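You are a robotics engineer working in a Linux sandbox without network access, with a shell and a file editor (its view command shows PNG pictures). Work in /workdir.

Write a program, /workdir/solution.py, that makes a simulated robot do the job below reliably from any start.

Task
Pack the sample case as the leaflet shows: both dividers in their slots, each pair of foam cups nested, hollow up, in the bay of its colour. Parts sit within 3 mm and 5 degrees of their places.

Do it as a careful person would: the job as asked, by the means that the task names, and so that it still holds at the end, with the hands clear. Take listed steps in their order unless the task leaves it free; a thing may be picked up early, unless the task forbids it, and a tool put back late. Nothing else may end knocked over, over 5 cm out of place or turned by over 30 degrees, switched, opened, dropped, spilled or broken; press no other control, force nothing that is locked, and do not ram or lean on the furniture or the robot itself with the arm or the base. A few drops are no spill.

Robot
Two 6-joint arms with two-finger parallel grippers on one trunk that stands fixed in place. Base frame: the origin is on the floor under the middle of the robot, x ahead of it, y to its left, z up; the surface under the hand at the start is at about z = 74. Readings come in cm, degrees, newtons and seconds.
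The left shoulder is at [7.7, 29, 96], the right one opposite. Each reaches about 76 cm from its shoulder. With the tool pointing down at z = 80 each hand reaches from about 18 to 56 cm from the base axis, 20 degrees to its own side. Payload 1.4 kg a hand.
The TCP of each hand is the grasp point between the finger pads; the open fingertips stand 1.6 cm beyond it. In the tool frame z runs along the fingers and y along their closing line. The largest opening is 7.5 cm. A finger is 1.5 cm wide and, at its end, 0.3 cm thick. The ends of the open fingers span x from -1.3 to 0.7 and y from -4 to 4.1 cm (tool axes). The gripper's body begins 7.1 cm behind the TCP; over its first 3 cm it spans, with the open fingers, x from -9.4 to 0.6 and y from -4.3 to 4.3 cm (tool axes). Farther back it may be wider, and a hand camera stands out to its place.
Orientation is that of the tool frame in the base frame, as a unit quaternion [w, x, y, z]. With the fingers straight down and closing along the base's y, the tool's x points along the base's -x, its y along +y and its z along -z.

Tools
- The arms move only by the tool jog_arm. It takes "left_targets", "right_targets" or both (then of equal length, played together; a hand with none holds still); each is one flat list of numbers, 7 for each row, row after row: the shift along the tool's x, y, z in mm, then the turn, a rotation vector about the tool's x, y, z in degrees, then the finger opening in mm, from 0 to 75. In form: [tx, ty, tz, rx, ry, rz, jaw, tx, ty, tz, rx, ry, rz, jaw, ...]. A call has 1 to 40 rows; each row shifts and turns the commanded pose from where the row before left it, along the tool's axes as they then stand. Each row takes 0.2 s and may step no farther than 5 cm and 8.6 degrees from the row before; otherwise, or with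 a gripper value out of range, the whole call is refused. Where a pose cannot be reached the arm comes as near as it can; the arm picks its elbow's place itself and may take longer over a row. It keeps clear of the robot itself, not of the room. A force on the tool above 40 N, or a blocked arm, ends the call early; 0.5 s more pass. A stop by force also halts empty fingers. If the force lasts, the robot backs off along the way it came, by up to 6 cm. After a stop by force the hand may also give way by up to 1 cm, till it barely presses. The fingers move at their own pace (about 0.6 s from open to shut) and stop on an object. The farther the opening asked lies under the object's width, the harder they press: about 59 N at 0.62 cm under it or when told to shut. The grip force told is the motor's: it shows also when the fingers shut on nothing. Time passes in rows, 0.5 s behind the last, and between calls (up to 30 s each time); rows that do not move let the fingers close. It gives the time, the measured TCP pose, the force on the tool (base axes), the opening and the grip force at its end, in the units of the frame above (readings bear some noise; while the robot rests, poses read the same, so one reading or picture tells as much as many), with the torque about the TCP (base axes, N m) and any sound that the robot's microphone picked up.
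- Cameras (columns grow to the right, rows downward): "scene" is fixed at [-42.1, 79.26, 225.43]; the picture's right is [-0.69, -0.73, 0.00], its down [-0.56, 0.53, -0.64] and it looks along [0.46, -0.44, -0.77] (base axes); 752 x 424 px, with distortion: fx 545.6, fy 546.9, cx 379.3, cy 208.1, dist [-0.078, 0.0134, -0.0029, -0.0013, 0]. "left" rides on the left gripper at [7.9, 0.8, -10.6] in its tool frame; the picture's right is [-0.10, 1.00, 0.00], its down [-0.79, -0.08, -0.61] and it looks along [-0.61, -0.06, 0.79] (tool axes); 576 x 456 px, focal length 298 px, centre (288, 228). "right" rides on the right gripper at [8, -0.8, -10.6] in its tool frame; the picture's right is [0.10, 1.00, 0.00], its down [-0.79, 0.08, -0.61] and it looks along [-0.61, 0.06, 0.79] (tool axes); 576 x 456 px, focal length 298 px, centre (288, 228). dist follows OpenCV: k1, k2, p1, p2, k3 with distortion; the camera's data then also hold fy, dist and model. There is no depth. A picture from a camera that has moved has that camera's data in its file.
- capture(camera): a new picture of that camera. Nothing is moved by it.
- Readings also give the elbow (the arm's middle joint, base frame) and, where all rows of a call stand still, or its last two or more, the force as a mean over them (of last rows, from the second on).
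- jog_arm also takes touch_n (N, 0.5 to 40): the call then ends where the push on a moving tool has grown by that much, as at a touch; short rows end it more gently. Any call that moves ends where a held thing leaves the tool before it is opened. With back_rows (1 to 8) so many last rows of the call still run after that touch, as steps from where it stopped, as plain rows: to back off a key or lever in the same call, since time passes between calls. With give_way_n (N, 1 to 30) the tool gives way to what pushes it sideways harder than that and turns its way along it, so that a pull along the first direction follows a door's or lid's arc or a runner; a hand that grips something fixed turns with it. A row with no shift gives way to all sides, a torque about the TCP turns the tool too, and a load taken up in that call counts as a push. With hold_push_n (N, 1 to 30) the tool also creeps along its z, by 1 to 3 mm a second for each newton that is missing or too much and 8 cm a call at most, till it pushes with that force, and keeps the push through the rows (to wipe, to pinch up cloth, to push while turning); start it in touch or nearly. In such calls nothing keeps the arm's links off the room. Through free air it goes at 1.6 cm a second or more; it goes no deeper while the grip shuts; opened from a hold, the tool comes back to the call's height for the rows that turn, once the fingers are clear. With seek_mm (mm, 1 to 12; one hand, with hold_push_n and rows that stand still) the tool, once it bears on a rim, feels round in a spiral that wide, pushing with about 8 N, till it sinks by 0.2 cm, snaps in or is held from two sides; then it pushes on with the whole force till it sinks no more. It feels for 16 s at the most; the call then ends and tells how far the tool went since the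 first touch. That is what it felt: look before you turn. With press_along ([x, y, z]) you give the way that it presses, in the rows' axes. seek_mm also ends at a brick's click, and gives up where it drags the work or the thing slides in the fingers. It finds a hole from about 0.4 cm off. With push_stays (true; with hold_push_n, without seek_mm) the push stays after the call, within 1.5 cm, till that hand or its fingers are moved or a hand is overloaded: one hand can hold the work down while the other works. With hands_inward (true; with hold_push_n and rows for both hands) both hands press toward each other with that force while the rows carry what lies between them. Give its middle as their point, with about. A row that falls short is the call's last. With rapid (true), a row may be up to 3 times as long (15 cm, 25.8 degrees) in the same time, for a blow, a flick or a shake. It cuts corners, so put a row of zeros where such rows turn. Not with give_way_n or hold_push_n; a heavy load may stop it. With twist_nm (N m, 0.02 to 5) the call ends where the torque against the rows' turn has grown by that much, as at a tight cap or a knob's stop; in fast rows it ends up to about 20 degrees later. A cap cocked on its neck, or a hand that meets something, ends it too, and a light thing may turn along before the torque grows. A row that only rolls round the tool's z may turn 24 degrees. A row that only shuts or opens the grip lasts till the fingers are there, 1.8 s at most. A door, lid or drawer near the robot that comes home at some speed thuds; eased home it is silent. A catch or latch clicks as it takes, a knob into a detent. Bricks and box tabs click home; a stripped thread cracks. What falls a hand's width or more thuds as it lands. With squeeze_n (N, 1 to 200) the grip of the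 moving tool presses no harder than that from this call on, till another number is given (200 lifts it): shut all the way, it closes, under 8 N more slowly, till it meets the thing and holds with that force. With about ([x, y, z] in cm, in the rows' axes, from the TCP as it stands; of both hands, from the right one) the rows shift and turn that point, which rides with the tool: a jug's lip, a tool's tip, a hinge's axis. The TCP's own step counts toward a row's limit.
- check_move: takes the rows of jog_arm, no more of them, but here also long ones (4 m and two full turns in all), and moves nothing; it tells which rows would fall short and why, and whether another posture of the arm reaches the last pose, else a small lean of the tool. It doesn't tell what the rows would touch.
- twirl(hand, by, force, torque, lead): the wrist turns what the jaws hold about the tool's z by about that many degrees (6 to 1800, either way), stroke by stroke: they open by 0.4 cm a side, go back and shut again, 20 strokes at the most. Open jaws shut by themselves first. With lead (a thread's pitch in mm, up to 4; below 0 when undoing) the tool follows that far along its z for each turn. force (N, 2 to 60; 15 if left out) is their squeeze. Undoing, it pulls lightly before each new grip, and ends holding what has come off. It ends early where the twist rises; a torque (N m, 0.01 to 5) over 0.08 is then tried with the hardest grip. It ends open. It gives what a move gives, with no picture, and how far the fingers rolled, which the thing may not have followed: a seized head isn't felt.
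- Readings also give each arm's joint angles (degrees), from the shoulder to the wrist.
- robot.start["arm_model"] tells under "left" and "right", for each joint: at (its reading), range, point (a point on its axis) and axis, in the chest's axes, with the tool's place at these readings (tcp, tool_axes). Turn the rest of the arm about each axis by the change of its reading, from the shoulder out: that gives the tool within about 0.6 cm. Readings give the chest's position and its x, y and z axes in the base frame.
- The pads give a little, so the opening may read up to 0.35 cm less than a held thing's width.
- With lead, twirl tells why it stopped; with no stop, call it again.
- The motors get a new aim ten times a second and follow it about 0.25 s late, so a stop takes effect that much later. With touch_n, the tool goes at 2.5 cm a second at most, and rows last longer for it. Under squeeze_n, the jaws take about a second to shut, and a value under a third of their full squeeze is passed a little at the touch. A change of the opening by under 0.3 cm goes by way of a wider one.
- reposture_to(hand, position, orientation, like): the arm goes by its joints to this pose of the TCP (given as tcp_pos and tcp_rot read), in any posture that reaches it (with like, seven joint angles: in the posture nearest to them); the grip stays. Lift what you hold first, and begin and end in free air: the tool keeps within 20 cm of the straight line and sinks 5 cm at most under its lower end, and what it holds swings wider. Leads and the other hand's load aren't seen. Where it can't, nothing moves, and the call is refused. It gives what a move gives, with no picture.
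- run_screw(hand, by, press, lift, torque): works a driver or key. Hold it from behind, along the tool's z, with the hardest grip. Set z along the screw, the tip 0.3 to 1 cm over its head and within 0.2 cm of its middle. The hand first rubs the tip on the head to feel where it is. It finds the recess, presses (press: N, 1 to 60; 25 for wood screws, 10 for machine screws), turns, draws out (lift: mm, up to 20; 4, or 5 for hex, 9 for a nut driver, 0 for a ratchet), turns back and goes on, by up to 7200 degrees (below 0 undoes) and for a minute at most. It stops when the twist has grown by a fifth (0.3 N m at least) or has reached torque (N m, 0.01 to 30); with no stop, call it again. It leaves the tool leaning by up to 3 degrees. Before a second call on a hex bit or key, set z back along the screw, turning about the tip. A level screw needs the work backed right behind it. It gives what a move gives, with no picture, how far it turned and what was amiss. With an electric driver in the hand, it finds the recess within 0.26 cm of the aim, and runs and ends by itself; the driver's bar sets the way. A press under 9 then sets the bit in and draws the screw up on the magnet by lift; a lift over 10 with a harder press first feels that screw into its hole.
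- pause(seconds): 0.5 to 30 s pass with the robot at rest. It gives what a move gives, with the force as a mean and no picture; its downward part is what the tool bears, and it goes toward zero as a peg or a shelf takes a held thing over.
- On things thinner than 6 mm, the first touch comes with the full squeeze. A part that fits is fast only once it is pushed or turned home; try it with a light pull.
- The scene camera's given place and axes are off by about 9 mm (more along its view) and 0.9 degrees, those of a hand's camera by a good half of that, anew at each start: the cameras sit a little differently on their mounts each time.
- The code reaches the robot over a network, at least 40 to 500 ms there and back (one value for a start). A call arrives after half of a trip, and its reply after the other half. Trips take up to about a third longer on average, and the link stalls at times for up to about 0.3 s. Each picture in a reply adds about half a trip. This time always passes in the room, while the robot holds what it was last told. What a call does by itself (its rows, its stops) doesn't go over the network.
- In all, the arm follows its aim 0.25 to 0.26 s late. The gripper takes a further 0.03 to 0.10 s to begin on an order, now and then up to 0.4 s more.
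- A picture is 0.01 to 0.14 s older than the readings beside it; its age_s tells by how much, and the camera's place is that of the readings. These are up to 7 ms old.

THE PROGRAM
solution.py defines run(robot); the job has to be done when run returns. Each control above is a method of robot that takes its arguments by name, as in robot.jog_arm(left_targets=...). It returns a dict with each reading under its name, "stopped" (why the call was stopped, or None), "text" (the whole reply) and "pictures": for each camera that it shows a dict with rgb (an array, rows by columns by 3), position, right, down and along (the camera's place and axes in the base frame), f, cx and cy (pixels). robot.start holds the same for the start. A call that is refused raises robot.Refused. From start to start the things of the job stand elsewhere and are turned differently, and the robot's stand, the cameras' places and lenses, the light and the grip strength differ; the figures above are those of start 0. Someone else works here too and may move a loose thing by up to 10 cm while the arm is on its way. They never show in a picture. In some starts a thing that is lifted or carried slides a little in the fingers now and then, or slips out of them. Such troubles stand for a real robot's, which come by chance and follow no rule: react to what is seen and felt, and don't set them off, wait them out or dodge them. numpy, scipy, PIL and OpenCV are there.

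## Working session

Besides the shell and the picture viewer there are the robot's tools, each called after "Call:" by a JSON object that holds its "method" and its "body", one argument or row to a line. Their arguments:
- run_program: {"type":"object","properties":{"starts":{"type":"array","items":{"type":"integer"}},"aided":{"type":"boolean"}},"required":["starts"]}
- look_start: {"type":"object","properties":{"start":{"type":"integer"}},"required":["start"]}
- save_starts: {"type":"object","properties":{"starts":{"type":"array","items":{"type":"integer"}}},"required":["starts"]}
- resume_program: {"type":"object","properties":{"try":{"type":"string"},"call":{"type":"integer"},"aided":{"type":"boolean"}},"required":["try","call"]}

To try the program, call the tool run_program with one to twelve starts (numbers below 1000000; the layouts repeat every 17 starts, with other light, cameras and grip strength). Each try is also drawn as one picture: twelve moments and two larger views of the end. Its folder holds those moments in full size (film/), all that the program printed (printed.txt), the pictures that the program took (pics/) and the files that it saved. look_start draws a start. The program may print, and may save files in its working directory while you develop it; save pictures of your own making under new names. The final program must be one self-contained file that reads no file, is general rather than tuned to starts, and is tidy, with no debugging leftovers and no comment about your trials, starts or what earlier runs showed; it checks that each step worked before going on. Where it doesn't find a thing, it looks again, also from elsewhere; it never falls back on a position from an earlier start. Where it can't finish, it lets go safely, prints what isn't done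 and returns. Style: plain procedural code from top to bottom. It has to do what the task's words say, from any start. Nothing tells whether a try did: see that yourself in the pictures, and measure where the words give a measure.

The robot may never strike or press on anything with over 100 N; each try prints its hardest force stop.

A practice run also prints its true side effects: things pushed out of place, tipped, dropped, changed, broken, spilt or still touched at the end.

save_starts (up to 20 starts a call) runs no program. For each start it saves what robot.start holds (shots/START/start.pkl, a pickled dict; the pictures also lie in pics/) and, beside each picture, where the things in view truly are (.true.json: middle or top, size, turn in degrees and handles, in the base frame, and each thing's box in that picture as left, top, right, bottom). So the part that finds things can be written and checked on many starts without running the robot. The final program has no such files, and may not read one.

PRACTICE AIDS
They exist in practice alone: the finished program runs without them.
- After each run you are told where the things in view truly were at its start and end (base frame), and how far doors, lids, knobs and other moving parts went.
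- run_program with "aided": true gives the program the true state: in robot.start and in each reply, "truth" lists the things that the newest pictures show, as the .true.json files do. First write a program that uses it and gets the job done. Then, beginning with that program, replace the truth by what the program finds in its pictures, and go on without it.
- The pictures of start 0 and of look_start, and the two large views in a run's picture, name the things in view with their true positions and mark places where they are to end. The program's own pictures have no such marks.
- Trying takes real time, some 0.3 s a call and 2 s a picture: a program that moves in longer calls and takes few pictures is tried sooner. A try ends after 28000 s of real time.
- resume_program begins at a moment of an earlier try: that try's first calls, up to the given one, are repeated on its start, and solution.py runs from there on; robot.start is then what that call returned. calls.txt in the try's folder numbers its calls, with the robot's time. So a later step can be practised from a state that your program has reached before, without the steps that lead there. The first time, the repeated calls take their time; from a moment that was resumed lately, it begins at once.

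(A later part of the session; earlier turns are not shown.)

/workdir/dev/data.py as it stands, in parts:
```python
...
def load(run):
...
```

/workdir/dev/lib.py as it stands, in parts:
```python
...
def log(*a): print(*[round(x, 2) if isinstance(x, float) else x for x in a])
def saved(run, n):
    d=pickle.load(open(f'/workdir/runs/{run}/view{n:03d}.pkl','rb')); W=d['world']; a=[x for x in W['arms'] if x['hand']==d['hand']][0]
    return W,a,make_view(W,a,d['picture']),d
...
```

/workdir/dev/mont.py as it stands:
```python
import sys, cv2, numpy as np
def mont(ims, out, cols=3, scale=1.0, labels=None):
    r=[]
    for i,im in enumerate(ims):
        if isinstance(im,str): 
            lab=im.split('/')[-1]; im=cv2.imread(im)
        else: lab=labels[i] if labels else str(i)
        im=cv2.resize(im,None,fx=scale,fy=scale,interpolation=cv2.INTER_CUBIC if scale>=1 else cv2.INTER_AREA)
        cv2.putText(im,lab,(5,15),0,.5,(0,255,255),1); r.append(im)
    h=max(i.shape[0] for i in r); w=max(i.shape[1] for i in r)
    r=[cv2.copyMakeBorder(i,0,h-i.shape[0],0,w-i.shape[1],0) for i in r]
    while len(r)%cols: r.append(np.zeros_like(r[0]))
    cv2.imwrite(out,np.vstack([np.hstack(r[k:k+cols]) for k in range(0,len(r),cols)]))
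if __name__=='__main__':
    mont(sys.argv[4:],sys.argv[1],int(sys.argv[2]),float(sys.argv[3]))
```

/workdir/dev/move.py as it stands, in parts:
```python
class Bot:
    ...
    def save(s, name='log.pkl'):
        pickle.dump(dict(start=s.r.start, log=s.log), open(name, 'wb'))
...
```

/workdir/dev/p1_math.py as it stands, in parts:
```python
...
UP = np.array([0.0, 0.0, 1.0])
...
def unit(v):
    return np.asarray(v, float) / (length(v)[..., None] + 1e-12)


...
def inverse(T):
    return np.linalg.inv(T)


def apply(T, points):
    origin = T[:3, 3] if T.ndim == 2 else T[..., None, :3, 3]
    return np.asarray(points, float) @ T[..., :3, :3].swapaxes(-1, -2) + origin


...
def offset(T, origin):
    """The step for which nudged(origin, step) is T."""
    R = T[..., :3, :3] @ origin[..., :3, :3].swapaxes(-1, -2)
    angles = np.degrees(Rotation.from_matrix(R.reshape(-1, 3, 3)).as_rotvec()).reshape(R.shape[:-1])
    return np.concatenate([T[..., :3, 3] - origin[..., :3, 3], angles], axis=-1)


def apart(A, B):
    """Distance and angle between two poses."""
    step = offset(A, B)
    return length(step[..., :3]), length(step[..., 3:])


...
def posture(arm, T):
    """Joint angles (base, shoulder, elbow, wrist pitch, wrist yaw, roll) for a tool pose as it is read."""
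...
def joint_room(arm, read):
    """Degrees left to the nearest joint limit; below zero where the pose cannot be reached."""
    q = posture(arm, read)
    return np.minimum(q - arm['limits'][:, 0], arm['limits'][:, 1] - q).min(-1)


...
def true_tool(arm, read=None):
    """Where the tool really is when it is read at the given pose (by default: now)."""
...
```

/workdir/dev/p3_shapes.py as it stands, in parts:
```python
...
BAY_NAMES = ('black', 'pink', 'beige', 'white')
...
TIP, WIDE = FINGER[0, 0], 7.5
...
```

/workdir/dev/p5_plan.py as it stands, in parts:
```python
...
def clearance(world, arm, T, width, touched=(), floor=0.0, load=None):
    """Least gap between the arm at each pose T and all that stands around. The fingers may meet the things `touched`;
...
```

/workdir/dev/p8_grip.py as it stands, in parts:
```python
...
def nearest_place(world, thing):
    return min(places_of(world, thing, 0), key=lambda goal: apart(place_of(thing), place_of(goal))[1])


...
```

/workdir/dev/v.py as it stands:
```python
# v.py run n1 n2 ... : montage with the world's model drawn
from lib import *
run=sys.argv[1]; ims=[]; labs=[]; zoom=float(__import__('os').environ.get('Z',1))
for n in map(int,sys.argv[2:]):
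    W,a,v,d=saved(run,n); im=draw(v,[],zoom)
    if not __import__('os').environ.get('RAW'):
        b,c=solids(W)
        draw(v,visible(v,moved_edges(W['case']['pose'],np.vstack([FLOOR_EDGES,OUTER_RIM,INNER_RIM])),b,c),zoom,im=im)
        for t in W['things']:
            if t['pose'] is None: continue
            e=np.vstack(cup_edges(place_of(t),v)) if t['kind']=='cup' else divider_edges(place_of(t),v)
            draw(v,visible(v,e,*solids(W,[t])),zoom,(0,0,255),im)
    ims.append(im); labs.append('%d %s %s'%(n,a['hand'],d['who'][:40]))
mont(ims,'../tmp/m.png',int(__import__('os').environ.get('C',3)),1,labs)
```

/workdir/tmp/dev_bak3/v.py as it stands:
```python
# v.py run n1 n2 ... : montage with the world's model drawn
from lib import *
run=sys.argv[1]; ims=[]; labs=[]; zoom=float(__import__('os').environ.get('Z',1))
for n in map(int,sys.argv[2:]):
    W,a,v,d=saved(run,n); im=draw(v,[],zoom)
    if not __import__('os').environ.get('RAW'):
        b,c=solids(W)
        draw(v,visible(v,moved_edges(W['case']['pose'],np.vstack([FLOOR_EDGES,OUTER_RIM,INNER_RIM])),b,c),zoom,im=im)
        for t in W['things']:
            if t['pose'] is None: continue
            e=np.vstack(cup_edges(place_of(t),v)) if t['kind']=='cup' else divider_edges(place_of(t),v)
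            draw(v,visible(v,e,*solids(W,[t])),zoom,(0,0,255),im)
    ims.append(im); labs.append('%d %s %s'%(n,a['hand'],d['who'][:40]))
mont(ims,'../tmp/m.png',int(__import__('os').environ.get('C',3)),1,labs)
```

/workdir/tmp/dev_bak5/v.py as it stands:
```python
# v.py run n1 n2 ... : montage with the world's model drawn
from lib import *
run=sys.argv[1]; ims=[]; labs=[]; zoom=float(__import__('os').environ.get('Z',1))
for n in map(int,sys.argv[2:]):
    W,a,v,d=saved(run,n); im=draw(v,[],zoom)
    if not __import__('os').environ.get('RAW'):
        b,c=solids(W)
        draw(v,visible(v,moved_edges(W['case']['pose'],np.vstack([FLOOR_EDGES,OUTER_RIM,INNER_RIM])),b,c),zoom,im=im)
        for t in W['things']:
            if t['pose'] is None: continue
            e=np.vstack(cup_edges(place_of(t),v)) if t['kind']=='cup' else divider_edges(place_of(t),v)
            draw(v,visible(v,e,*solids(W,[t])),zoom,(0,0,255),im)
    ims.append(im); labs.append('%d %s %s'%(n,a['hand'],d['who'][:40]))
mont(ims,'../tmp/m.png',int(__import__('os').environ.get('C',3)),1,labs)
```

```bash
cd /workdir/dev; n=$(grep -n "left the tool" ../runs/020_start27/log.txt | head -1 | cut -d: -f1); sed -n "$((n-10)),$((n+330))p" ../runs/020_start27/log.txt | grep -v "divider\|measured\|   case \|INSPECT.*True\|noticed [bw]" | cut -c1-165 | head -150
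```

```text
INSPECT black cup 1 False [0.06 0.15 0.21] [-0.1   0.07 -0.14 -0.43 -0.93 -0.19]
move black cup right 3.31 0.85
[view 106] right sight_resting<grasp<pick_up
   resting black [ 0.08 -0.17  0.07  0.03 -0.09 -0.31] 113 0.94 True
[view 107] right sight_resting<grasp<pick_up
   resting black [-0.07  0.01 -0.05 -0.03  0.06  0.01] 109 0.92 True
   at grip [ 0.03 -0.01 -0.05 -0.06  0.02 -0.07] 0.15
[view 108] right pick_up<take<put_right
   held black [  0.21  -0.01   0.24 -17.59  -0.21   3.31] 113 0.86 True 7 width 0.15
[view 109] right look_at<find_case<review
INSPECT unseen pink cup
[view 110] right look_at<inspect_closely<review
INSPECT unseen pink cup
[view 111] right look_at<inspect_closely<review
INSPECT unseen pink cup
[view 112] right look_at<inspect_closely<review
INSPECT unseen pink cup
[view 113] right look_at<inspect_closely<next_step
INSPECT black cup 0 False [0.83] [ 0.53  0.82 -0.03  3.55 -0.47  1.15]
[view 114] right look_at<survey<next_step
   noticed pink 0.19 [27.22 30.57 -0.07] 0.0
[view 115] right look_at<survey<next_step
   noticed pink 0.19 [27.38 30.58 -0.07] 0.02
[view 116] right look_at<survey<next_step
[view 117] right look_at<survey<next_step
[view 118] right look_at<survey<next_step
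[view 119] left look_at<survey<next_step
   noticed pink 0.22 [27.4  30.72  0.06] 0.03
[view 120] right look_at<survey<next_step
[view 121] left look_at<survey<next_step
   noticed pink 0.08 [27.39 30.65  0.1 ] 0.02
[view 122] right look_at<survey<next_step
[view 123] left look_at<survey<next_step
   noticed pink 0.45 [27.3  30.37 -0.18] 0.01
[view 124] left look_at<survey<next_step
   noticed pink 0.44 [27.01 30.36  0.06] 0.0
[view 125] right look_at<survey<next_step
[view 126] right look_at<survey<next_step
[view 127] right look_at<survey<next_step
[view 128] right look_at<survey<next_step
[view 129] right look_at<survey<next_step
[view 130] left look_at<survey<next_step
[view 131] right look_at<survey<next_step
[view 132] left look_at<survey<next_step
   noticed pink 0.34 [27.31 30.51 -0.  ] 0.02
[view 133] right look_at<survey<next_step
[view 134] left look_at<survey<next_step
[view 135] left look_at<survey<next_step
   noticed pink 0.22 [27.23 30.36 -0.04] 0.03
move black cup right 3.23 0.85
[view 136] right sight_resting<grasp<reseat
   resting black [-0.01 -0.16 -0.05 -1.37 -0.08 -0.23] 125 0.88 True
[view 137] right sight_resting<grasp<reseat
   resting black [-0.06  0.12  0.07  0.   -0.04  0.06] 92 0.86 True
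   at grip [-0.01 -0.11 -0.02  0.01  0.23 -0.  ] 0.2
[view 138] right sight_work<reseat<put_right
   held black [-0.13  0.04  0.05 -1.03 -0.13  0.78] 87 0.95 True 1 width 0.2
[view 139] right sight_work<steer<lower_cup
   held black [-0.03  0.01 -0.03 -0.47  0.09  0.02] 88 0.9 True 1 width 0.2
   at 0.7 miss 0.11 [-0.06 -0.01  0.1   0.27  0.02  0.11] tool [-0.05 -0.02 -0.01 -0.17  0.36 -0.1 ]
[view 140] right sight_work<steer<lower_cup
   held black [ 0.03  0.01  0.03 -0.21 -0.09  0.08] 83 0.9 True 1 width 0.2
   at 0 miss 0.24 [ 0.22 -0.07  0.02  0.21 -0.35 -0.25] tool [ 0.07  0.01 -0.01  0.1  -0.17 -0.  ]
[view 141] right sight_work<steer<lower_cup
   held black [-0.03  0.03 -0.04  0.31 -0.09  0.14] 84 0.93 True 1 width 0.2
   at 0 miss 0.12 [-0.1  -0.04 -0.08 -0.22  0.36 -0.33] tool [-0.04  0.02 -0.02 -0.03  0.11 -0.08]
[view 142] right sight_work<steer<lower_cup
   held black [ 0.   -0.03  0.04 -0.21 -0.06  0.07] 82 0.9 True 1 width 0.2
   at 0 miss 0.06 [ 0.02  0.04  0.05  0.09 -0.34  0.12] tool [-0.03  0.02 -0.03 -0.05 -0.05  0.18]
   release [ 0.    0.02  0.02  0.09 -0.34  0.12] lift 0.18 gap 0.14 az [-0.78 -0.62]
[view 143] right release<reseat<put_right
move pink cup right 2.45 2.0
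[view 144] right sight_resting<grasp<pick_up
   resting pink [0.01 0.28 0.32 0.23 0.07 0.07] 144 0.94 True
[view 145] right sight_resting<grasp<pick_up
   resting pink [ 0.14 -0.05 -0.02  0.   -0.03 -0.39] 141 0.93 True
   at grip [ 0.01 -0.04 -0.08 -0.26  0.03  0.03] 0.21
[view 146] right pick_up<take<next_step
   held pink [-0.11  0.02 -0.06  5.54  0.11  5.75] 136 0.96 True 1 width 0.21
   deliver [ inf 1.77]
[view 147] right sight_work<set_down<deliver
   held pink [-0.08 -0.05  0.11 -0.55  0.21  0.04] 119 0.83 True 1 width 0.21
[view 148] right sight_work<steer<set_down
   held pink [ 0.   -0.01  0.02  0.11  0.14  0.1 ] 119 0.84 True 1 width 0.21
   at 4.96 miss 0.09 [-0.07 -0.03  0.08  0.08  0.54 -0.18] tool [-0.04 -0.03  0.13  0.15  0.59  0.01]
[view 149] right sight_work<steer<lower_cup
   held pink [ 0.06  0.04  0.1   9.4   0.07 -1.69] 128 0.88 True 1 width 0.2
   at 0.7 miss 1.0 [ 0.36 -0.2   0.83 -6.42 -6.74 -0.5 ] tool [ 0.06 -0.    0.05  0.13  0.24  0.17]
[view 150] right sight_work<steer<lower_cup
   held pink [-0.05  0.02  0.1  11.48 -0.57 -1.43] 128 0.91 True 1 width 0.22
   at 0.7 miss 1.11 [ 0.33 -0.33  0.84 -6.89 -8.63 -1.74] tool [ 0.01  0.07 -0.03  0.31  0.09 -0.17]
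TROUBLE the pink cup does not get down to its place
[view 151] left look_at<find_case<review
   deliver [inf  0.]
[view 152] right sight_work<set_down<deliver
   held pink [ -0.01  -0.44   0.18 -20.2   -0.11   2.3 ] 119 0.83 True 7 width 0.19
[view 153] right sight_work<steer<set_down
   held pink [ 0.08  0.08  0.13 -0.16  0.24  0.03] 124 0.87 True 1 width 0.19
   at 5.11 miss 0.14 [ 0.04 -0.06 -0.14 -0.02  0.41  0.2 ] tool [ 0.07 -0.03  0.04  0.08  0.08  0.26]
[view 154] right sight_work<steer<lower_cup
   held pink [-0.03  0.07  0.07 10.34  0.55 -0.96] 129 0.88 True 1 width 0.21
   at 0.7 miss 1.15 [ 0.34 -0.32  0.92 -7.39 -7.94 -1.84] tool [ 0.04 -0.   -0.05 -0.31 -0.54  0.01]
[view 155] right sight_work<steer<lower_cup
   held pink [ 0.05  0.05  0.12 11.5  -0.29 -2.18] 133 0.94 True 1 width 0.2
   at 0.7 miss 0.92 [ 0.57 -0.19  0.57 -7.05 -8.24 -0.64] tool [ 0.02 -0.    0.02  0.11  0.11  0.06]
TROUBLE the pink cup does not get down to its place
[view 156] left look_at<find_case<review
[view 157] left look_at<inspect_closely<review
[view 158] left look_at<inspect_closely<next_step
INSPECT black cup 1 False [12.55 12.4  11.99] [ -0.26 -12.61  -0.01  -6.45   5.13   1.84]
   deliver []
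   deliver [ inf  inf 0.22 0.   0.    inf  inf  inf  inf  inf  inf 0.   0.   0.   0.   0.    inf  inf 0.17 0.   0.   0.   0.    inf]
[view 159] right sight_work<set_down<deliver
   held pink [  0.05  -0.35   0.33 -20.34   0.23   3.6 ] 134 0.93 True 7 width 0.15
[view 160] right sight_work<steer<set_down
   held pink [ 0.02  0.02 -0.02 -0.02 -0.42 -0.41] 122 0.84 True 1 width 0.15
   at 5.45 miss 0.09 [-0.04 -0.03 -0.08 -0.1   0.21  0.4 ] tool [-0.05 -0.02 -0.1   0.09  0.11 -0.15]
[view 161] right sight_work<steer<lower_cup
   held pink [-0.03  0.03 -0.02  0.13  0.42  0.24] 132 0.92 True 1 width 0.15
   at 0.7 miss 0.09 [-0.02 -0.02 -0.05  0.05  0.54 -0.45] tool [-0.01 -0.04 -0.12 -0.21  0.48 -0.03]
[view 162] right sight_work<steer<lower_cup
   held pink [ 0.    0.   -0.01  0.16 -0.01 -0.01] 137 0.95 True 1 width 0.15
   at 0 miss 0.11 [ 0.09  0.    0.03 -0.15 -0.2  -0.33] tool [ 0.07 -0.01  0.04 -0.13 -0.36 -0.3 ]
   release [ 0.07 -0.01  0.05 -0.15 -0.2  -0.33] lift 0.18 gap 3.26 az [ 1.   -0.03]
move black cup right 1.56 2.0
[view 163] right sight_resting<grasp<pick_up
   resting black [-0.25  0.17  0.15 -0.17  1.05 -0.07] 132 0.88 True
[view 164] right sight_resting<grasp<pick_up
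   resting black [-0.   -0.13  0.07 -0.02  0.04 -0.26] 128 0.89 True
   at grip [-0.04  0.08 -0.07  0.3  -0.11  0.07] 0.36
[view 165] right pick_up<take<put_right
   held black [ 0.24  0.08  0.12 -3.15  2.84  9.43] 104 0.87 True 1 width 0.28
   deliver []
   deliver [ inf 0.37 0.   0.   0.65  inf  inf  inf  inf  inf 0.   0.    inf  inf  inf  inf  inf  inf 0.3  0.   0.    inf  inf  inf]
[view 166] right sight_work<set_down<deliver
   held black [-0.   -0.03 -0.02  0.13  0.27 -0.04] 109 0.92 True 1 width 0.26
[view 167] right sight_work<steer<set_down
   held black [ 0.03  0.02  0.02 -0.04 -0.08 -0.01] 106 0.89 True 1 width 0.26
   at 5.45 miss 0.19 [-0.08  0.13  0.01 -0.18  0.21  0.34] tool [-0.05  0.09  0.04 -0.16  0.28  0.36]
[view 168] right sight_work<steer<lower_cup
   held black [-0.02 -0.   -0.02  0.24  0.13 -0.01] 106 0.89 True 1 width 0.26
   at 0.7 miss 0.07 [-0.05 -0.   -0.04 -0.15  0.09  0.2 ] tool [-0.04  0.02 -0.05 -0.06 -0.17  0.16]
[view 169] right sight_work<steer<lower_cup
   held black [-0.03  0.   -0.02  0.04 -0.12 -0.13] 105 0.88 True 1 width 0.26
   at 0 miss 0.09 [-0.01  0.09  0.04  0.21 -0.16 -0.11] tool [-0.04  0.1  -0.    0.38 -0.09 -0.17]
   release [-0.03  0.08  0.02  0.21 -0.16 -0.11] lift 0.18 gap 1.87 az [-0.83 -0.56]
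move pink cup right 1.48 2.0
[view 170] right sight_resting<grasp<pick_up
   resting pink [ 0.09  0.03  0.15 -0.04  0.15 -0.54] 149 0.96 True
[view 171] right sight_resting<grasp<pick_up
```

```bash
cd /workdir/dev; cat > t70.py <<'E'
from lib import *
import re,collections
R=collections.defaultdict(list); seen=set()
for run in sorted(glob.glob('../runs/020_*')):
    L=open(run+'/log.txt').read().split('\n')[:1100]
    for i,l in enumerate(L):
        if l.startswith('[view') and 'pick_up<take<next' in l and L[i+1].split()[1] in BAY_NAMES:
            n=int(l.split()[1][:-1]); d=pickle.load(open(f'{run}/view{n:03d}.pkl','rb')); a=[x for x in d['world']['arms'] if x['hand']==d['hand']][0]
            g=inverse(a['thing']['pose']); tip=apply(g,[0.08,0,TIP]); out=unit(tip*[1,1,0]); az=np.degrees(np.arctan2(out[1],out[0]))
            tw=round(abs(np.degrees(np.arcsin(g[:3,2]@np.cross(UP,out))))/10); flip=int(np.sign(g[:3,1]@out))
            m=re.match(r'   held (\w+) \[(.*?)\]',L[i+1]); v=np.array(m[2].split(),float)
            key=(run,m[1],round(az))
            if key in seen: continue
            seen.add(key); R[tw,flip].append(np.r_[v,az,tip[2]])
for k,v in sorted(R.items()):
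    v=np.array(v); print(k,len(v),'mean',v[:,:6].mean(0),'sd',v[:,:6].std(0))
pickle.dump(dict(R),open('../tmp/t70.pkl','wb'))
for k in ((0,1),(0,-1),(1,1),(1,-1)):
    v=np.array(R[k]); print(k); print(v[np.argsort(v[:,6]%180)][:,[6,7,3,4,5]].T.round(1))
E
python3 t70.py
```

```text
(0, -1) 18 mean [ 0.04 -0.   -0.01 -2.78  0.95  4.99] sd [0.11 0.06 0.09 0.87 0.57 2.45]
(0, 1) 12 mean [ 0.04 -0.01 -0.02  2.69  1.1  -5.45] sd [0.1  0.06 0.09 1.74 0.41 2.13]
(1, -1) 16 mean [ 0.   -0.01 -0.05 -2.14  0.3   2.65] sd [0.09 0.04 0.08 1.09 0.48 2.17]
(1, 1) 12 mean [ 0.03  0.01 -0.    2.69  0.51 -2.46] sd [0.09 0.04 0.05 0.81 0.33 1.98]
(2, -1) 13 mean [-0.01 -0.04 -0.07 -2.5   0.12  0.14] sd [0.08 0.04 0.07 0.92 0.23 1.91]
(2, 1) 23 mean [ 0.02  0.02 -0.06  2.83 -0.11  0.53] sd [0.1  0.05 0.08 0.89 0.35 2.27]
(0, 1)
[[-135.    48.    51.    54.    54.    54.    54.    54.   -42.   -39.   -36.   144. ]
 [   3.2    3.2    3.2    3.     3.     3.2    3.2    3.2    3.2    3.2    3.2    3.2]
 [   5.1    2.4    3.     1.8    0.7    1.4    1.6    2.4    7.3    2.3    2.8    1.5]
 [   0.2    1.3    0.7    1.6    1.     1.3    1.4    1.5    0.5    1.2    1.4    1.1]
 [  -0.2   -2.9   -5.3   -7.4   -6.    -6.7   -6.8   -6.7   -3.2   -5.9   -6.6   -7.7]]
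(0, -1)
[[  36.  -141.  -141.  -138.   -54.   -54.   -54.   126.   126.   126.   126.   129.   129.   129.   132.   132.   135.   135. ]
 [   3.2    3.2    3.2    3.2    3.2    3.2    3.2    3.2    3.2    3.2    3.2    3.2    3.2    3.2    3.2    3.2    3.2    3.2]
 [  -1.2   -2.3   -5.1   -3.    -2.8   -3.6   -3.4   -2.1   -2.4   -1.2   -3.    -2.4   -3.4   -2.9   -3.4   -2.6   -2.4   -2.7]
 [   0.8    0.7    0.9    0.5    1.7    1.6    1.5    2.1    1.4    0.4    1.8    0.6    1.2    0.2    0.4    0.5    0.4    0.2]
 [   4.9    5.3    5.1    2.9    7.5    7.9    7.3    6.6    7.2    7.     7.6    5.2    5.1    5.1    2.9    2.7    0.    -0.6]]
(1, 1)
[[ 48.   48.   48.   48.  129.  -48.  -42.  -42.  -42.  138.  138.  138. ]
 [  3.2   3.1   3.1   3.1   3.2   3.2   3.1   3.2   3.1   3.1   3.1   3.1]
 [  4.3   3.6   2.3   2.5   3.1   3.7   2.4   1.8   1.8   1.6   2.8   2.3]
 [  0.4  -0.1   0.6   0.2   0.2   0.6   1.2   0.7   0.2   0.8   0.8   0.5]
 [ -4.4  -3.6  -2.8  -3.6   2.5   1.1  -3.4  -2.9  -3.2  -3.2  -2.4  -3.5]]
(1, -1)
[[-141.    39.  -138.  -138.  -138.  -138.    51.   -48.   -48.   132.   132.   132.   -48.   132.   132.   132. ]
 [   3.2    3.2    3.1    3.1    3.2    3.1    3.2    3.1    3.1    3.1    3.1    3.1    3.1    3.1    3.1    3.1]
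 [  -1.9   -2.8   -1.9   -2.4   -2.1   -1.6   -6.    -2.    -1.6   -1.4   -1.8   -1.2   -2.6   -1.6   -1.8   -1.3]
 [   0.9    1.3    0.5    0.5    0.2    0.5   -1.1    0.2    0.3    0.1    0.1    0.1    0.5    0.2    0.4    0.1]
 [   5.     5.4    2.8    2.7    3.3    2.8   -5.1    3.1    3.2    2.2    2.7    3.3    2.9    2.5    2.2    3.4]]
```

```bash
cd /workdir/dev; sed -n '95,125p' ../runs/020_start48/log.txt | cut -c1-170; for r in 31 21 13 20 27; do echo "=== $r"; grep -B7 "TROUBLE the fingers did\|TROUBLE the beige cup is not\|TROUBLE the black cup has turned" ../runs/020_start$r/log.txt | cut -c1-170 | head -18; done
```

```text
   case [-0.03  0.03  0.02  0.01 -0.02  0.08] 452 0.98 0.95 1
[view 33] left sight_work<steer<set_down
   case [-0.05 -0.07 -0.06  0.01  0.06 -0.07] 364 0.79 0.65 6
   held blue [-0.    0.02 -0.   -0.24 -0.02  0.19] 128 0.89 True 1 width 0.26
   at 4.85 miss 0.06 [-0.03 -0.03  0.04  0.03  0.37  0.  ] tool [-0.03 -0.01  0.05  0.03  0.08  0.23]
[view 34] right sight_work<steer<set_down
   case [-0.04  0.04  0.   -0.01 -0.07  0.07] 468 0.99 0.97 1
[view 35] left sight_work<steer<set_down
   case [-0.   -0.1  -0.07  0.02  0.14 -0.13] 350 0.78 0.66 6
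   held blue [-0.    0.01 -0.   -0.52  0.02  0.09] 109 0.8 True 2 width 0.26
   at 3.8 miss 0.19 [ 0.08 -0.04 -0.18 -0.14  0.35 -0.21] tool [ 0.04  0.   -0.17 -0.14 -0.26 -0.14]
[view 36] right sight_work<steer<set_down
   case [-0.04 -0.01  0.01 -0.02  0.03  0.01] 419 0.99 0.97 1
[view 37] left sight_work<steer<set_down
   case [ 0.03 -0.09 -0.09 -0.01  0.18 -0.11] 324 0.79 0.72 6
   held blue [ 0.01  0.01 -0.04 -0.1  -0.19  0.03] 100 0.81 True 2 width 0.26
   at 1.8 miss 0.18 [ 0.04  0.07  0.17  0.31 -0.31 -0.15] tool [-0.01  0.07  0.13  0.1  -0.38 -0.12]
[view 38] right sight_work<steer<set_down
   case [-0.   -0.01 -0.03  0.    0.1   0.02] 376 0.98 0.96 1
[view 39] left sight_work<steer<set_down
   case [ 0.05 -0.09 -0.05 -0.04 -0.05 -0.2 ] 337 0.77 0.69 6
   held blue [ 0.1   0.03 -0.09 -1.27 -0.05  0.22] 88 0.83 True 1 width 0.26
   at 0 miss 0.15 [-0.03 -0.13  0.02  0.12  1.1   0.02] tool [ 0.02 -0.02 -0.09  0.07 -0.09  0.03]
[view 40] left look_at<inspect_closely<next_step
   case [ 0.09 -0.15 -0.02 -0.23  0.07 -0.22] 485 0.93 0.91 1
   measured blue divider [(np.int64(68), np.float64(0.72))]
INSPECT blue divider 0 False [0.19 0.03] [ 0.03 -0.06  0.21 -0.53 -0.09  0.3 ]
move blue divider left 0.0 1.5
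[view 41] left sight_resting<grasp<pick_up
   resting blue [-0.14 -0.01  0.02  0.01 -0.01 -0.44] 79 0.96 True
[view 42] left sight_resting<grasp<pick_up
=== 31
INSPECT white cup 0 True [0.05] [ 0.05  0.03 -0.05 -0.12 -0.13  0.55]
move black cup left 0.64 2.0
[view 92] left sight_resting<grasp<pick_up
   resting black [-0.26 -0.11  0.02  0.47  0.42 -1.64] 121 0.86 True
[view 93] left sight_resting<grasp<pick_up
   resting black [-0.01 -0.01 -0.02  0.04  0.   -0.02] 123 0.89 True
   at grip [-0.07 -0.02  0.06 -0.   -0.18 -0.21] 0.1
TROUBLE the fingers did not shut on the black cup as they should
=== 21
INSPECT pink cup 1 True [-0.03  0.02  0.02] [ 0.01  0.03 -0.07  0.56 -0.01  0.32]
move beige cup left 1.12 2.0
[view 118] left sight_resting<grasp<pick_up
   resting beige [-0.15  0.15  0.5  -0.02  0.47 -0.4 ] 139 0.92 True
[view 119] left sight_resting<grasp<pick_up
   resting beige [ 0.01  0.02 -0.02  0.05 -0.02 -0.17] 122 0.9 True
   at grip [ 0.11  0.1   0.12  0.02 -0.33  0.13] 0.11
TROUBLE the fingers did not shut on the beige cup as they should
=== 13
[view 97] right release<set_down<deliver
   case [-0.17  0.28  0.08  0.08 -0.04  0.26] 256 0.88 0.79 1
   measured pink cup [(np.int64(130), np.float64(0.91))]
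INSPECT pink cup 0 True [0.03] [-0.03  0.    0.02 -0.03 -0.03  1.08]
move beige cup right 1.21 2.0
[view 98] right sight_resting<grasp<pick_up
   resting beige [ 0.03  0.16 -0.09  0.16  1.91  0.27] 10 0.08 False
TROUBLE the beige cup is not where it was
=== 20
[view 88] right release<set_down<deliver
   case [-0.13  0.17 -0.01 -0.23 -0.18  0.05] 172 0.83 0.75 1
   measured pink cup [(np.int64(127), np.float64(0.97))]
INSPECT pink cup 0 True [0.08] [-0.02 -0.07 -0.02  0.14  0.17 -0.25]
move beige cup right 1.21 2.0
[view 89] right sight_resting<grasp<pick_up
   resting beige [-0.08  0.05  0.14 -1.21  2.45  3.22] 17 0.13 False
TROUBLE the beige cup is not where it was
--
   case [-0.02 -0.03 -0.05 -0.01  0.1   0.02] 169 0.87 0.8 1
   held black [ 0.   -0.03 -0.05 -0.06 -0.17 -0.27] 90 0.87 True 1 width 0.21
   at 0 miss 0.26 [ 0.12  0.09  0.31 -0.04 -0.53  0.24] tool [ 0.13  0.08  0.19  0.13 -0.2   0.11]
[view 119] right sight_work<steer<lower_cup
   case [ 0.06 -0.04  0.01 -0.02 -0.03 -0.08] 172 0.89 0.82 1
   held black [ 0.01  0.    0.04 -1.27  0.09 -0.06] 92 0.88 True 1 width 0.2
   at 0 miss 0.37 [ 0.14  0.24  0.38  1.17 -1.07  0.16] tool [ 0.13  0.09  0.29  0.28 -0.19 -0.13]
TROUBLE the black cup has turned too far in the fingers
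=== 27
[view 75] right release<set_down<deliver
   case [-0.06  0.1  -0.03  0.01  0.01  0.04] 273 0.91 0.84 1
   measured pink cup [(np.int64(134), np.float64(0.93))]
INSPECT pink cup 0 True [0.11] [-0.04  0.1   0.   -0.04 -0.05  0.09]
move beige cup right 1.15 2.0
[view 76] right sight_resting<grasp<pick_up
   resting beige [ 0.16 -0.07  0.02 -0.07  0.28  0.  ] 2 0.01 False
TROUBLE the beige cup is not where it was
--
INSPECT pink cup 0 False [1.23] [ -1.81  -1.6    1.3  -20.61  19.61  -3.46]
move pink cup right 1.49 2.0
[view 186] right sight_resting<grasp<pick_up
   resting pink [ 0.12 -0.06  0.03 -0.07  0.02  0.06] 127 0.86 True
[view 187] right sight_resting<grasp<pick_up
   resting pink [-0.02  0.01 -0.05  0.02  0.04  0.01] 131 0.87 True
   at grip [-0.03 -0.01 -0.02  0.14  0.13 -0.08] 0.67
TROUBLE the fingers did not shut on the pink cup as they should
```

```bash
cd /workdir/dev; n=$(grep -n "TROUBLE the black cup has turned" ../runs/020_start20/log.txt | head -1 | cut -d: -f1); sed -n "$((n-36)),$((n+45))p" ../runs/020_start20/log.txt | grep -v "divider\|measured" | cut -c1-165; cat t51.py; python3 t51.py 020_start20 | cut -c1-250
```

```text
[view 110] left release<set_down<deliver
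   case [ 0.1  -0.11 -0.    0.21 -0.14  0.04] 218 0.73 0.59 6
INSPECT white cup 0 False [0.21] [ 0.17 -0.12 -0.02  0.16 -0.12  0.18]
[view 111] left look_at<inspect_closely<next_step
   case [ 0.12 -0.05 -0.09 -0.09 -0.24 -0.09] 204 0.97 0.93 1
INSPECT white cup 0 True [0.17] [ 0.14 -0.1   0.03 -0.11  0.05  0.26]
move black cup right 0.0 2.0
[view 112] right sight_resting<grasp<pick_up
   resting black [ 0.04  0.11  0.02 -0.21  0.22 -0.14] 128 0.86 True
[view 113] right sight_resting<grasp<pick_up
   resting black [-0.01 -0.16  0.06 -0.23  0.13 -0.38] 123 0.88 True
   at grip [ 0.11  0.01  0.03 -0.32 -0.03  0.02] 0.21
[view 114] right pick_up<take<next_step
   held black [ 0.19  0.02  0.09 -3.05  1.82  7.6 ] 99 0.82 True 1 width 0.21
   deliver [0.53  inf]
[view 115] right sight_work<set_down<deliver
   case [-0.17  0.19  0.08  0.12  0.03  0.29] 127 0.98 0.91 1
   held black [ 0.08 -0.   -0.02 -0.03 -0.13  0.25] 94 0.78 True 4 width 0.21
[view 116] right sight_work<steer<set_down
   case [ 0.03  0.04  0.1   0.05 -0.04 -0.01] 183 0.95 0.89 1
   held black [-0.03 -0.01  0.03 -0.46  0.17 -0.16] 92 0.76 True 6 width 0.21
   at 4.48 miss 0.14 [-0.02 -0.03 -0.1   0.41 -0.71  0.29] tool [-0.06 -0.02 -0.07  0.12 -0.48  0.02]
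[view 117] right sight_work<steer<lower_cup
   case [ 0.06 -0.11 -0.07 -0.01 -0.06 -0.04] 159 0.91 0.84 1
   held black [-0.02  0.05  0.04 -0.1  -0.01  0.2 ] 87 0.84 True 1 width 0.21
   at 0.7 miss 0.11 [ 0.05  0.08  0.05  0.12 -0.02 -0.14] tool [ 0.04 -0.06 -0.01 -0.04 -0.05 -0.01]
[view 118] right sight_work<steer<lower_cup
   case [-0.02 -0.03 -0.05 -0.01  0.1   0.02] 169 0.87 0.8 1
   held black [ 0.   -0.03 -0.05 -0.06 -0.17 -0.27] 90 0.87 True 1 width 0.21
   at 0 miss 0.26 [ 0.12  0.09  0.31 -0.04 -0.53  0.24] tool [ 0.13  0.08  0.19  0.13 -0.2   0.11]
[view 119] right sight_work<steer<lower_cup
   case [ 0.06 -0.04  0.01 -0.02 -0.03 -0.08] 172 0.89 0.82 1
   held black [ 0.01  0.    0.04 -1.27  0.09 -0.06] 92 0.88 True 1 width 0.2
   at 0 miss 0.37 [ 0.14  0.24  0.38  1.17 -1.07  0.16] tool [ 0.13  0.09  0.29  0.28 -0.19 -0.13]
TROUBLE the black cup has turned too far in the fingers
[view 120] left look_at<find_case<review
   case [ 0.05  0.09 -0.04 -0.03  0.06  0.08] 362 0.91 0.74 1
INSPECT black cup 0 True [0.09] [ 0.15  0.09 -0.19  0.3  -2.18 -0.22]
INSPECT pink cup 0 True [0.05] [-0.04 -0.04  0.05 -0.33 -0.02 -0.39]
INSPECT beige cup 0 True [0.12] [-0.1  -0.06  0.02  0.51  0.54 -0.33]
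INSPECT white cup 0 True [0.15] [ 0.11 -0.12  0.06 -0.61  0.17  0.07]
   noticed beige 0.08 [54.03 -9.43 -0.04] 0.02
   deliver [inf inf]
   deliver [inf inf  0.  0.  0. inf inf inf inf  0.  0. inf inf inf inf inf inf inf inf inf inf inf inf inf]
[view 121] right sight_work<set_down<deliver
   held black [-0.05  0.01 -0.03  1.28 -0.11  0.07] 107 0.88 True 1 width 0.23
[view 122] right sight_work<steer<set_down
   held black [ 0.04 -0.    0.01 -0.   -0.07 -0.  ] 107 0.88 True 1 width 0.23
   at 5.45 miss 0.17 [ 0.09 -0.12 -0.09 -0.28  0.18 -0.04] tool [ 0.12 -0.12 -0.05 -0.25  0.21 -0.01]
[view 123] right sight_work<steer<lower_cup
   held black [ 0.   -0.   -0.04  0.08  0.03  0.06] 106 0.88 True 1 width 0.23
   at 0.7 miss 0.1 [ 0.04 -0.03 -0.06  0.02 -0.04 -0.52] tool [ 0.03  0.02 -0.09  0.03 -0.13 -0.47]
[view 124] right sight_work<steer<lower_cup
   held black [ 0.01 -0.02 -0.02  0.04 -0.02 -0.01] 107 0.89 True 1 width 0.23
   at 0 miss 0.16 [-0.02 -0.13 -0.04 -0.1   0.11 -0.38] tool [-0.   -0.08 -0.04 -0.06  0.09 -0.37]
   release [-0.03 -0.09 -0.03 -0.1   0.11 -0.38] lift 0.18 gap 3.13 az [-0.77 -0.63]
move black cup right 0.0 2.0
[view 125] right sight_resting<grasp<pick_up
   resting black [ 0.04 -0.18  0.05 -0.22  0.24 -0.54] 129 0.87 True
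[view 126] right sight_resting<grasp<pick_up
   resting black [-0.12  0.04 -0.01 -0.09  0.17  0.13] 123 0.85 True
   at grip [-0.07 -0.04 -0.07 -0.16  0.31 -0.3 ] 0.22
[view 127] right pick_up<take<next_step
   held black [ 0.02  0.02  0.06 -3.35  1.19  5.06] 103 0.87 True 1 width 0.22
   deliver [1.07  inf]
[view 128] right sight_work<set_down<deliver
   case [-0.14  0.06  0.04  0.06 -0.07 -0.01] 126 0.98 0.91 1
   held black [-0.03  0.02 -0.04 -0.14  0.11  0.11] 93 0.79 True 4 width 0.22
[view 129] right sight_work<steer<set_down
   case [ 0.04 -0.04  0.08 -0.02  0.04 -0.09] 180 0.94 0.87 1
   held black [ 0.14 -0.11  0.1   0.39 -0.34  0.02] 93 0.78 True 5 width 0.22
   at 4.44 miss 0.27 [-0.22 -0.05 -0.24 -0.48  0.36 -0.04] tool [-0.02 -0.12 -0.02 -0.04  0.32  0.08]
# per placement: release data, and truth (lower/upper) in the grip's axes (outward, sideways)
from lib import *
import re
def cupsin(d,C):
    out=[]
    for t in d['truth'] or []:
        if t['name']=='foam cup' and max(abs(t['centre'][0]-C['centre'][0]),abs(t['centre'][1]-C['centre'][1]))<11 and t['centre'][2]<78.3:
            e=(np.array(t['centre'])-C['centre'])@turn(z=C['yaw']+90)[:3,:3]; out.append(((e[0]<0)*2+(e[1]<0),t['centre'][2],e[:2]-5.79*np.sign(e[:2]),t['tilt'],wrap(t['yaw']-C['yaw'],90)))
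    return out
rows=[]
for run in sys.argv[1:]:
    L=open(f'/workdir/runs/{run}/log.txt').read().split('\n'); C=None
    for i,l in enumerate(L):
        if l.startswith('move'): mv=l.split()
        if l.startswith('[view'): n=int(l.split()[1][:-1])
        if l.startswith('   held'): held=l
        if l.startswith('   release') and 'release<' in L[i+1]:
            az=np.array(l.split('az')[1].strip(' []').split(),float); lift=float(l.split('lift')[1].split()[0]); gap=float(l.split('gap')[1].split()[0])
            d0=pickle.load(open(f'/workdir/runs/{run}/view{n:03d}.pkl','rb')); d1=pickle.load(open(f'/workdir/runs/{run}/view{n+1:03d}.pkl','rb'))
            C0=[t for t in d0['truth'] if t['name']=='sample case'][0]; C=[t for t in d1['truth'] if t['name']=='sample case'][0]
            bay=BAY_NAMES.index(mv[1]); arm=[a for a in d0['world']['arms'] if a['thing'] is not None][0]; layer=int(bool(twin(d0['world'],arm['thing'])['packed']))
            R=np.array([az,[-az[1],az[0]]])
            before=[c for c in cupsin(d0,C0) if c[0]==bay and c[1]<77.2]; after=sorted([c for c in cupsin(d1,C) if c[0]==bay],key=lambda c:c[1])
            tips=apply(inverse(arm['thing']['pose']),finger_section(TIP,0,1)[[0,2]])
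            ins=[x for x in L[i+1:i+5] if x.startswith('INSPECT') and 'unseen' not in x]
            seen=np.array(ins[0].split('] [')[1].split(']')[0].split(),float) if ins else np.full(6,np.nan)
            f=lambda c:'(%.1f: %5.2f %5.2f t%d y%d)'%(c[1],*(R@c[2]),c[3],c[4])
            S=pickle.load(open(f'/workdir/runs/{run}/spy{n+1:03d}.pkl','rb')); mid=sorted([c for c in cupsin(dict(truth=S),C) if c[0]==bay],key=lambda c:c[1]); before=sorted([c for c in cupsin(d0,C0) if c[0]==bay],key=lambda c:c[1]); print(run[-2:],n,mv[1][:2],mv[3][0],'L%d'%layer,'R' if 'reseat' in L[i+1] else ' ','az%4.0f'%np.degrees(np.arctan2(az[1],az[0])),'lift %.2f gap %.2f w %.2f'%(lift,gap,arm['width']),'seen',R@seen[:2],'|',' '.join(map(f,before)),'=>',' '.join(map(f,mid)),'->',' '.join(map(f,after)))
20 75 bl l L0   az 141 lift 0.18 gap 0.22 w 0.21 seen [0.09 0.01] | (77.2: -0.00 -0.01 t2 y0) => (77.0:  0.14 -0.03 t0 y0) -> (77.0:  0.14 -0.03 t0 y0)
20 87 pi r L0   az-142 lift 0.18 gap 0.17 w 0.16 seen [0.06 0.04] | (77.1: -0.06 -0.06 t2 y0) => (77.0: -0.00  0.01 t0 y0) -> (77.0: -0.00  0.01 t0 y0)
20 100 be l L0   az-135 lift 0.18 gap 0.19 w 0.19 seen [ 0.1 -0. ] | (77.3: -0.00 -0.01 t2 y0) => (77.0:  0.14 -0.01 t0 y0) -> (77.0:  0.14 -0.01 t0 y0)
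20 109 wh l L0   az 134 lift 0.18 gap 0.12 w 0.20 seen [-0.21 -0.04] | (77.2:  0.14  0.02 t2 y0) => (77.0: -0.14  0.01 t0 y0) -> (77.0: -0.14  0.01 t0 y0)
20 131 bl r L1   az-141 lift 0.28 gap 0.58 w 0.22 seen [-0.03  0.01] | (77.0: -0.08 -0.08 t0 y0) (77.9:  0.06 -0.06 t0 y0) => (77.0: -0.08 -0.08 t0 y0) (77.6: -0.01 -0.00 t1 y0) -> (77.0: -0.08 -0.08 t0 y0) (77.6: -0.01 -0.00 t1 y0)
20 139 pi l L1   az-145 lift 0.54 gap 0.57 w 0.17 seen [-0.    0.05] | (77.0: -0.00  0.01 t0 y0) => (77.0: -0.00  0.01 t0 y0) (77.6: -0.00  0.01 t0 y0) -> (77.0: -0.00  0.01 t0 y0) (77.6: -0.00  0.01 t0 y0)
20 148 be l L1   az-135 lift 0.64 gap 0.52 w 0.22 seen [0.04 0.01] | (77.0:  0.14 -0.02 t0 y0) => (77.0:  0.14 -0.02 t0 y0) (77.6: -0.00 -0.01 t1 y-1) -> (77.0:  0.14 -0.02 t0 y0) (77.6: -0.00 -0.01 t1 y-1)
20 158 wh r L1   az-143 lift 0.43 gap 0.50 w 0.21 seen [-0.01  0.06] | (77.0: -0.00  0.14 t0 y0) => (77.0: -0.15  0.12 t0 y0) (77.6: -0.07  0.06 t2 y-1) -> (77.0: -0.07  0.06 t0 y0) (77.6: -0.07  0.06 t1 y-1)
```

```bash
cd /workdir/dev; cat > t71.py <<'E'
from lib import *
W,a,v,d=saved('020_start20',119); th=a['thing']; g=nearest_place(W,th)
print(posture(a,a['read']),joint_room(a,a['read']),a['limits'].T)
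print('gap',clearance(W,a,true_tool(a),0.2,[t for t in W['things'] if t['name']=='black']))
J=pickle.load(open('../runs/020_start20/jogs.pkl','rb'))
for n,h,k,rest,qb,qa,qe,b,aim,e in J:
    if 118<=n<=119: print(n,k,'aim-before',qa-qb,'end-aim',qe-qa,offset(e,aim))
print(open('../runs/020_start20/calls.txt').read().split('\n')[300:303])
E
python3 t71.py; RAW=1 C=2 python3 v.py 020_start20 117 119
```

```text
[ 40.56  67.24  31.2   50.15  -4.49 -86.19] 16.201397465157953 [[-148.    -42.     15.    -74.22  -88.   -118.  ]
 [ 173.    117.99  161.23  101.78   88.    118.  ]]
gap 1.0670864410179273
118 1 aim-before [-0.03  0.29  1.09 -1.29  0.02  0.18] end-aim [ 0.02 -0.01 -0.37  0.49  0.03 -0.26] [-0.02  0.02  0.16  0.06  0.16 -0.18]
118 1 aim-before [-0.02  0.01  0.34 -0.44 -0.02  0.23] end-aim [ 0.04  0.02  0.44 -0.36  0.01 -0.25] [-0.07  0.   -0.22  0.06  0.15 -0.17]
118 1 aim-before [-0.03 -0.02 -0.33  0.26 -0.01  0.22] end-aim [-0.06 -0.07  0.35 -0.38 -0.   -0.17] [ 0.05 -0.04 -0.07  0.13 -0.03 -0.2 ]
118 1 aim-before [ 0.04  0.05 -0.32  0.32  0.    0.16] end-aim [ 0.02  0.1  -0.65  0.18 -0.03  0.18] [ 0.13  0.12  0.27  0.15 -0.35  0.16]
118 1 aim-before [-0.   -0.05  0.37 -0.05  0.02 -0.09] end-aim [ 0.   -0.07  0.65 -0.45  0.03  0.06] [-0.09 -0.06 -0.25 -0.09  0.1   0.06]
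118 1 aim-before [-0.    0.02 -0.28  0.25 -0.01 -0.06] end-aim [-0.04  0.19 -0.88  0.44  0.03  0.1 ] [ 0.15  0.08  0.27  0.14 -0.2   0.07]
119 1 aim-before [-0.06  0.17  0.17  0.06  0.24 -0.34] end-aim [ 0.09 -0.38  0.58 -0.23 -0.33  0.21] [-0.06 -0.05  0.06 -0.29 -0.27  0.09]
119 1 aim-before [-0.08  0.34 -0.52  0.21  0.3  -0.19] end-aim [-0.1   0.13 -0.33  0.23  0.15  0.29] [ 0.05 -0.05  0.02 -0.05  0.03  0.22]
119 1 aim-before [ 0.08 -0.08  0.22 -0.17 -0.1  -0.26] end-aim [ 0.06 -0.05  0.67 -0.43  0.01 -0.13] [-0.13 -0.03 -0.28 -0.06  0.18 -0.05]
119 1 aim-before [-0.03  0.03 -0.47  0.29 -0.02  0.05] end-aim [-0.02  0.12 -0.66  0.18  0.01 -0.13] [ 0.17  0.11  0.27  0.3  -0.23 -0.13]
119 1 aim-before [ 0.01 -0.07  0.34 -0.06 -0.01  0.1 ] end-aim [ 0.05 -0.14  0.8  -0.25 -0.06 -0.12] [-0.19 -0.11 -0.31 -0.25  0.31 -0.08]
119 1 aim-before [-0.03  0.06 -0.38  0.13  0.03  0.1 ] end-aim [-0.04  0.01 -0.69  0.24  0.04 -0.07] [ 0.18  0.12  0.39  0.35 -0.29 -0.08]
['301 505.5 s jog_arm', '302 505.9 s capture', '303 508.3 s jog_arm']
```

View /workdir/tmp/m.png

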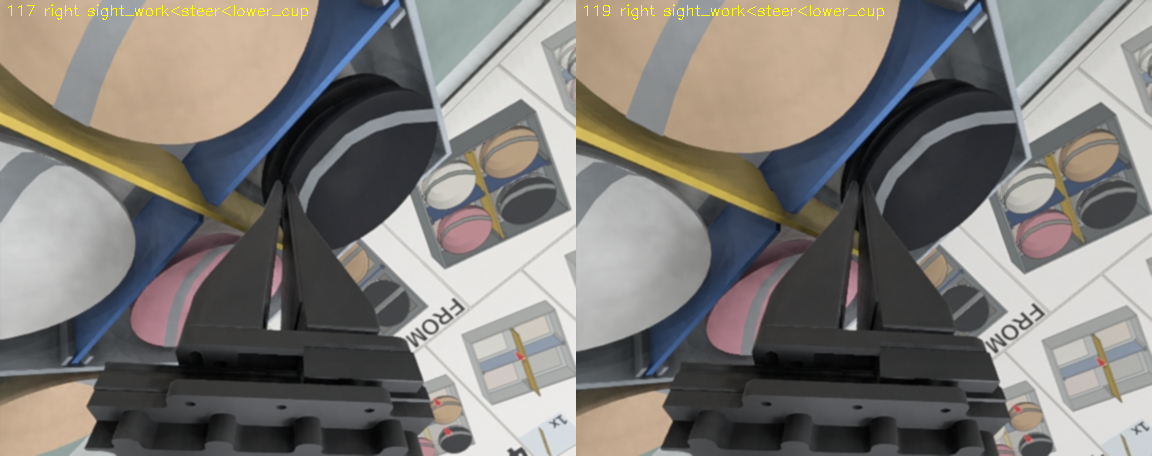

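```bash
cd /workdir/dev; cat > t72.py <<'E'
from lib import *
D=[]
for f in sorted(glob.glob('../runs/0[12][90]_*/jogs.pkl')):
    J=pickle.load(open(f,'rb'))[:700]; last={}
    for n,h,k,rest,qb,qa,qe,b,aim,e in J:
        if k==0: continue
        x=qa-qb
        if h in last and k==1: D.append(np.r_[x,qe-qb,last[h],qb,apart(aim,b)[0],apart(aim,e)[0]])
        last[h]=x
D=np.array(D); np.save('../tmp/jogD.npy',D); print(len(D))
x,y,p,q=D[:,:6],D[:,6:12],D[:,12:18],D[:,18:24]
edges=[0,.05,.1,.2,.3,.45,.7,1.5]
for j in range(6):
    print('joint',j)
    for rev in (0,1):
        o=[]
        for a,b in zip(edges,edges[1:]):
            s=(np.abs(x[:,j])>=a)&(np.abs(x[:,j])<b)&((x[:,j]*p[:,j]<0)==rev)
            r=y[s,j]*np.sign(x[s,j])
            o.append('%.2f>%.2f±%.2f(%d)'%(np.abs(x[s,j]).mean(),r.mean(),r.std(),s.sum()) if s.sum()>3 else '-')
        print('  rev',rev,' '.join(o))
print('cartesian by elbow')
for a,b in ((15,35),(35,50),(50,70),(70,100),(100,170)):
    s=(q[:,2]>a)&(q[:,2]<=b); print(a,b,s.sum(),'step',np.percentile(D[s,24],[50,90]),'left',np.percentile(D[s,25],[50,90,99]))
E
python3 t72.py
```

```text
4284
joint 0
  rev 0 0.02>0.04±0.08(1127) 0.07>0.09±0.09(656) 0.14>0.17±0.10(394) 0.24>0.27±0.13(80) 0.35>0.34±0.12(38) 0.55>0.50±0.13(26) 0.86>0.78±0.15(10)
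  rev 1 0.02>0.02±0.08(964) 0.07>0.07±0.08(532) 0.14>0.14±0.10(359) 0.24>0.25±0.11(61) 0.36>0.35±0.13(27) 0.49>0.48±0.10(7) -
joint 1
  rev 0 0.03>0.04±0.11(641) 0.07>0.06±0.13(606) 0.14>0.13±0.16(709) 0.24>0.26±0.21(307) 0.37>0.37±0.22(251) 0.56>0.56±0.22(233) 0.94>0.89±0.30(175)
  rev 1 0.02>-0.02±0.12(417) 0.07>0.01±0.12(263) 0.14>0.05±0.10(273) 0.24>0.10±0.12(136) 0.36>0.17±0.17(83) 0.56>0.36±0.22(69) 0.92>0.66±0.27(81)
joint 2
  rev 0 0.03>0.04±0.23(355) 0.07>0.13±0.25(367) 0.15>0.20±0.26(616) 0.24>0.35±0.32(413) 0.37>0.48±0.36(298) 0.56>0.73±0.39(213) 0.95>1.05±0.52(132)
  rev 1 0.03>-0.02±0.25(340) 0.08>0.04±0.24(281) 0.15>0.13±0.26(427) 0.25>0.24±0.31(319) 0.37>0.36±0.34(273) 0.55>0.58±0.34(146) 0.95>1.07±0.47(75)
joint 3
  rev 0 0.03>0.04±0.24(303) 0.07>0.10±0.23(362) 0.15>0.15±0.26(630) 0.25>0.27±0.31(421) 0.37>0.41±0.34(368) 0.56>0.59±0.35(331) 0.97>0.98±0.44(323)
  rev 1 0.02>-0.02±0.22(262) 0.07>0.02±0.22(194) 0.14>0.06±0.21(289) 0.25>0.12±0.23(213) 0.36>0.21±0.26(198) 0.56>0.32±0.34(132) 1.00>0.71±0.36(130)
joint 4
  rev 0 0.03>0.02±0.10(726) 0.07>0.05±0.11(718) 0.14>0.10±0.15(954) 0.24>0.18±0.19(370) 0.36>0.29±0.22(187) 0.55>0.45±0.26(79) 0.95>0.71±0.29(13)
  rev 1 0.02>0.01±0.10(453) 0.07>0.01±0.09(294) 0.14>0.04±0.09(287) 0.24>0.06±0.11(104) 0.36>0.12±0.16(51) 0.52>0.33±0.21(22) 0.89>0.50±0.30(18)
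joint 5
  rev 0 0.03>0.02±0.10(726) 0.07>0.05±0.12(728) 0.14>0.10±0.15(893) 0.24>0.20±0.19(327) 0.36>0.31±0.21(183) 0.54>0.49±0.23(100) 0.90>0.78±0.29(38)
  rev 1 0.02>0.00±0.10(473) 0.07>0.02±0.10(265) 0.14>0.02±0.10(328) 0.24>0.05±0.11(130) 0.36>0.12±0.15(63) 0.53>0.23±0.18(26) 0.92>0.46±0.27(4)
cartesian by elbow
15 35 42 step [0.2  0.48] left [0.25 0.44 0.64]
35 50 538 step [0.13 0.34] left [0.12 0.3  0.46]
50 70 816 step [0.12 0.28] left [0.11 0.23 0.36]
70 100 1536 step [0.12 0.42] left [0.1  0.19 0.29]
100 170 1352 step [0.12 0.4 ] left [0.09 0.17 0.29]
```

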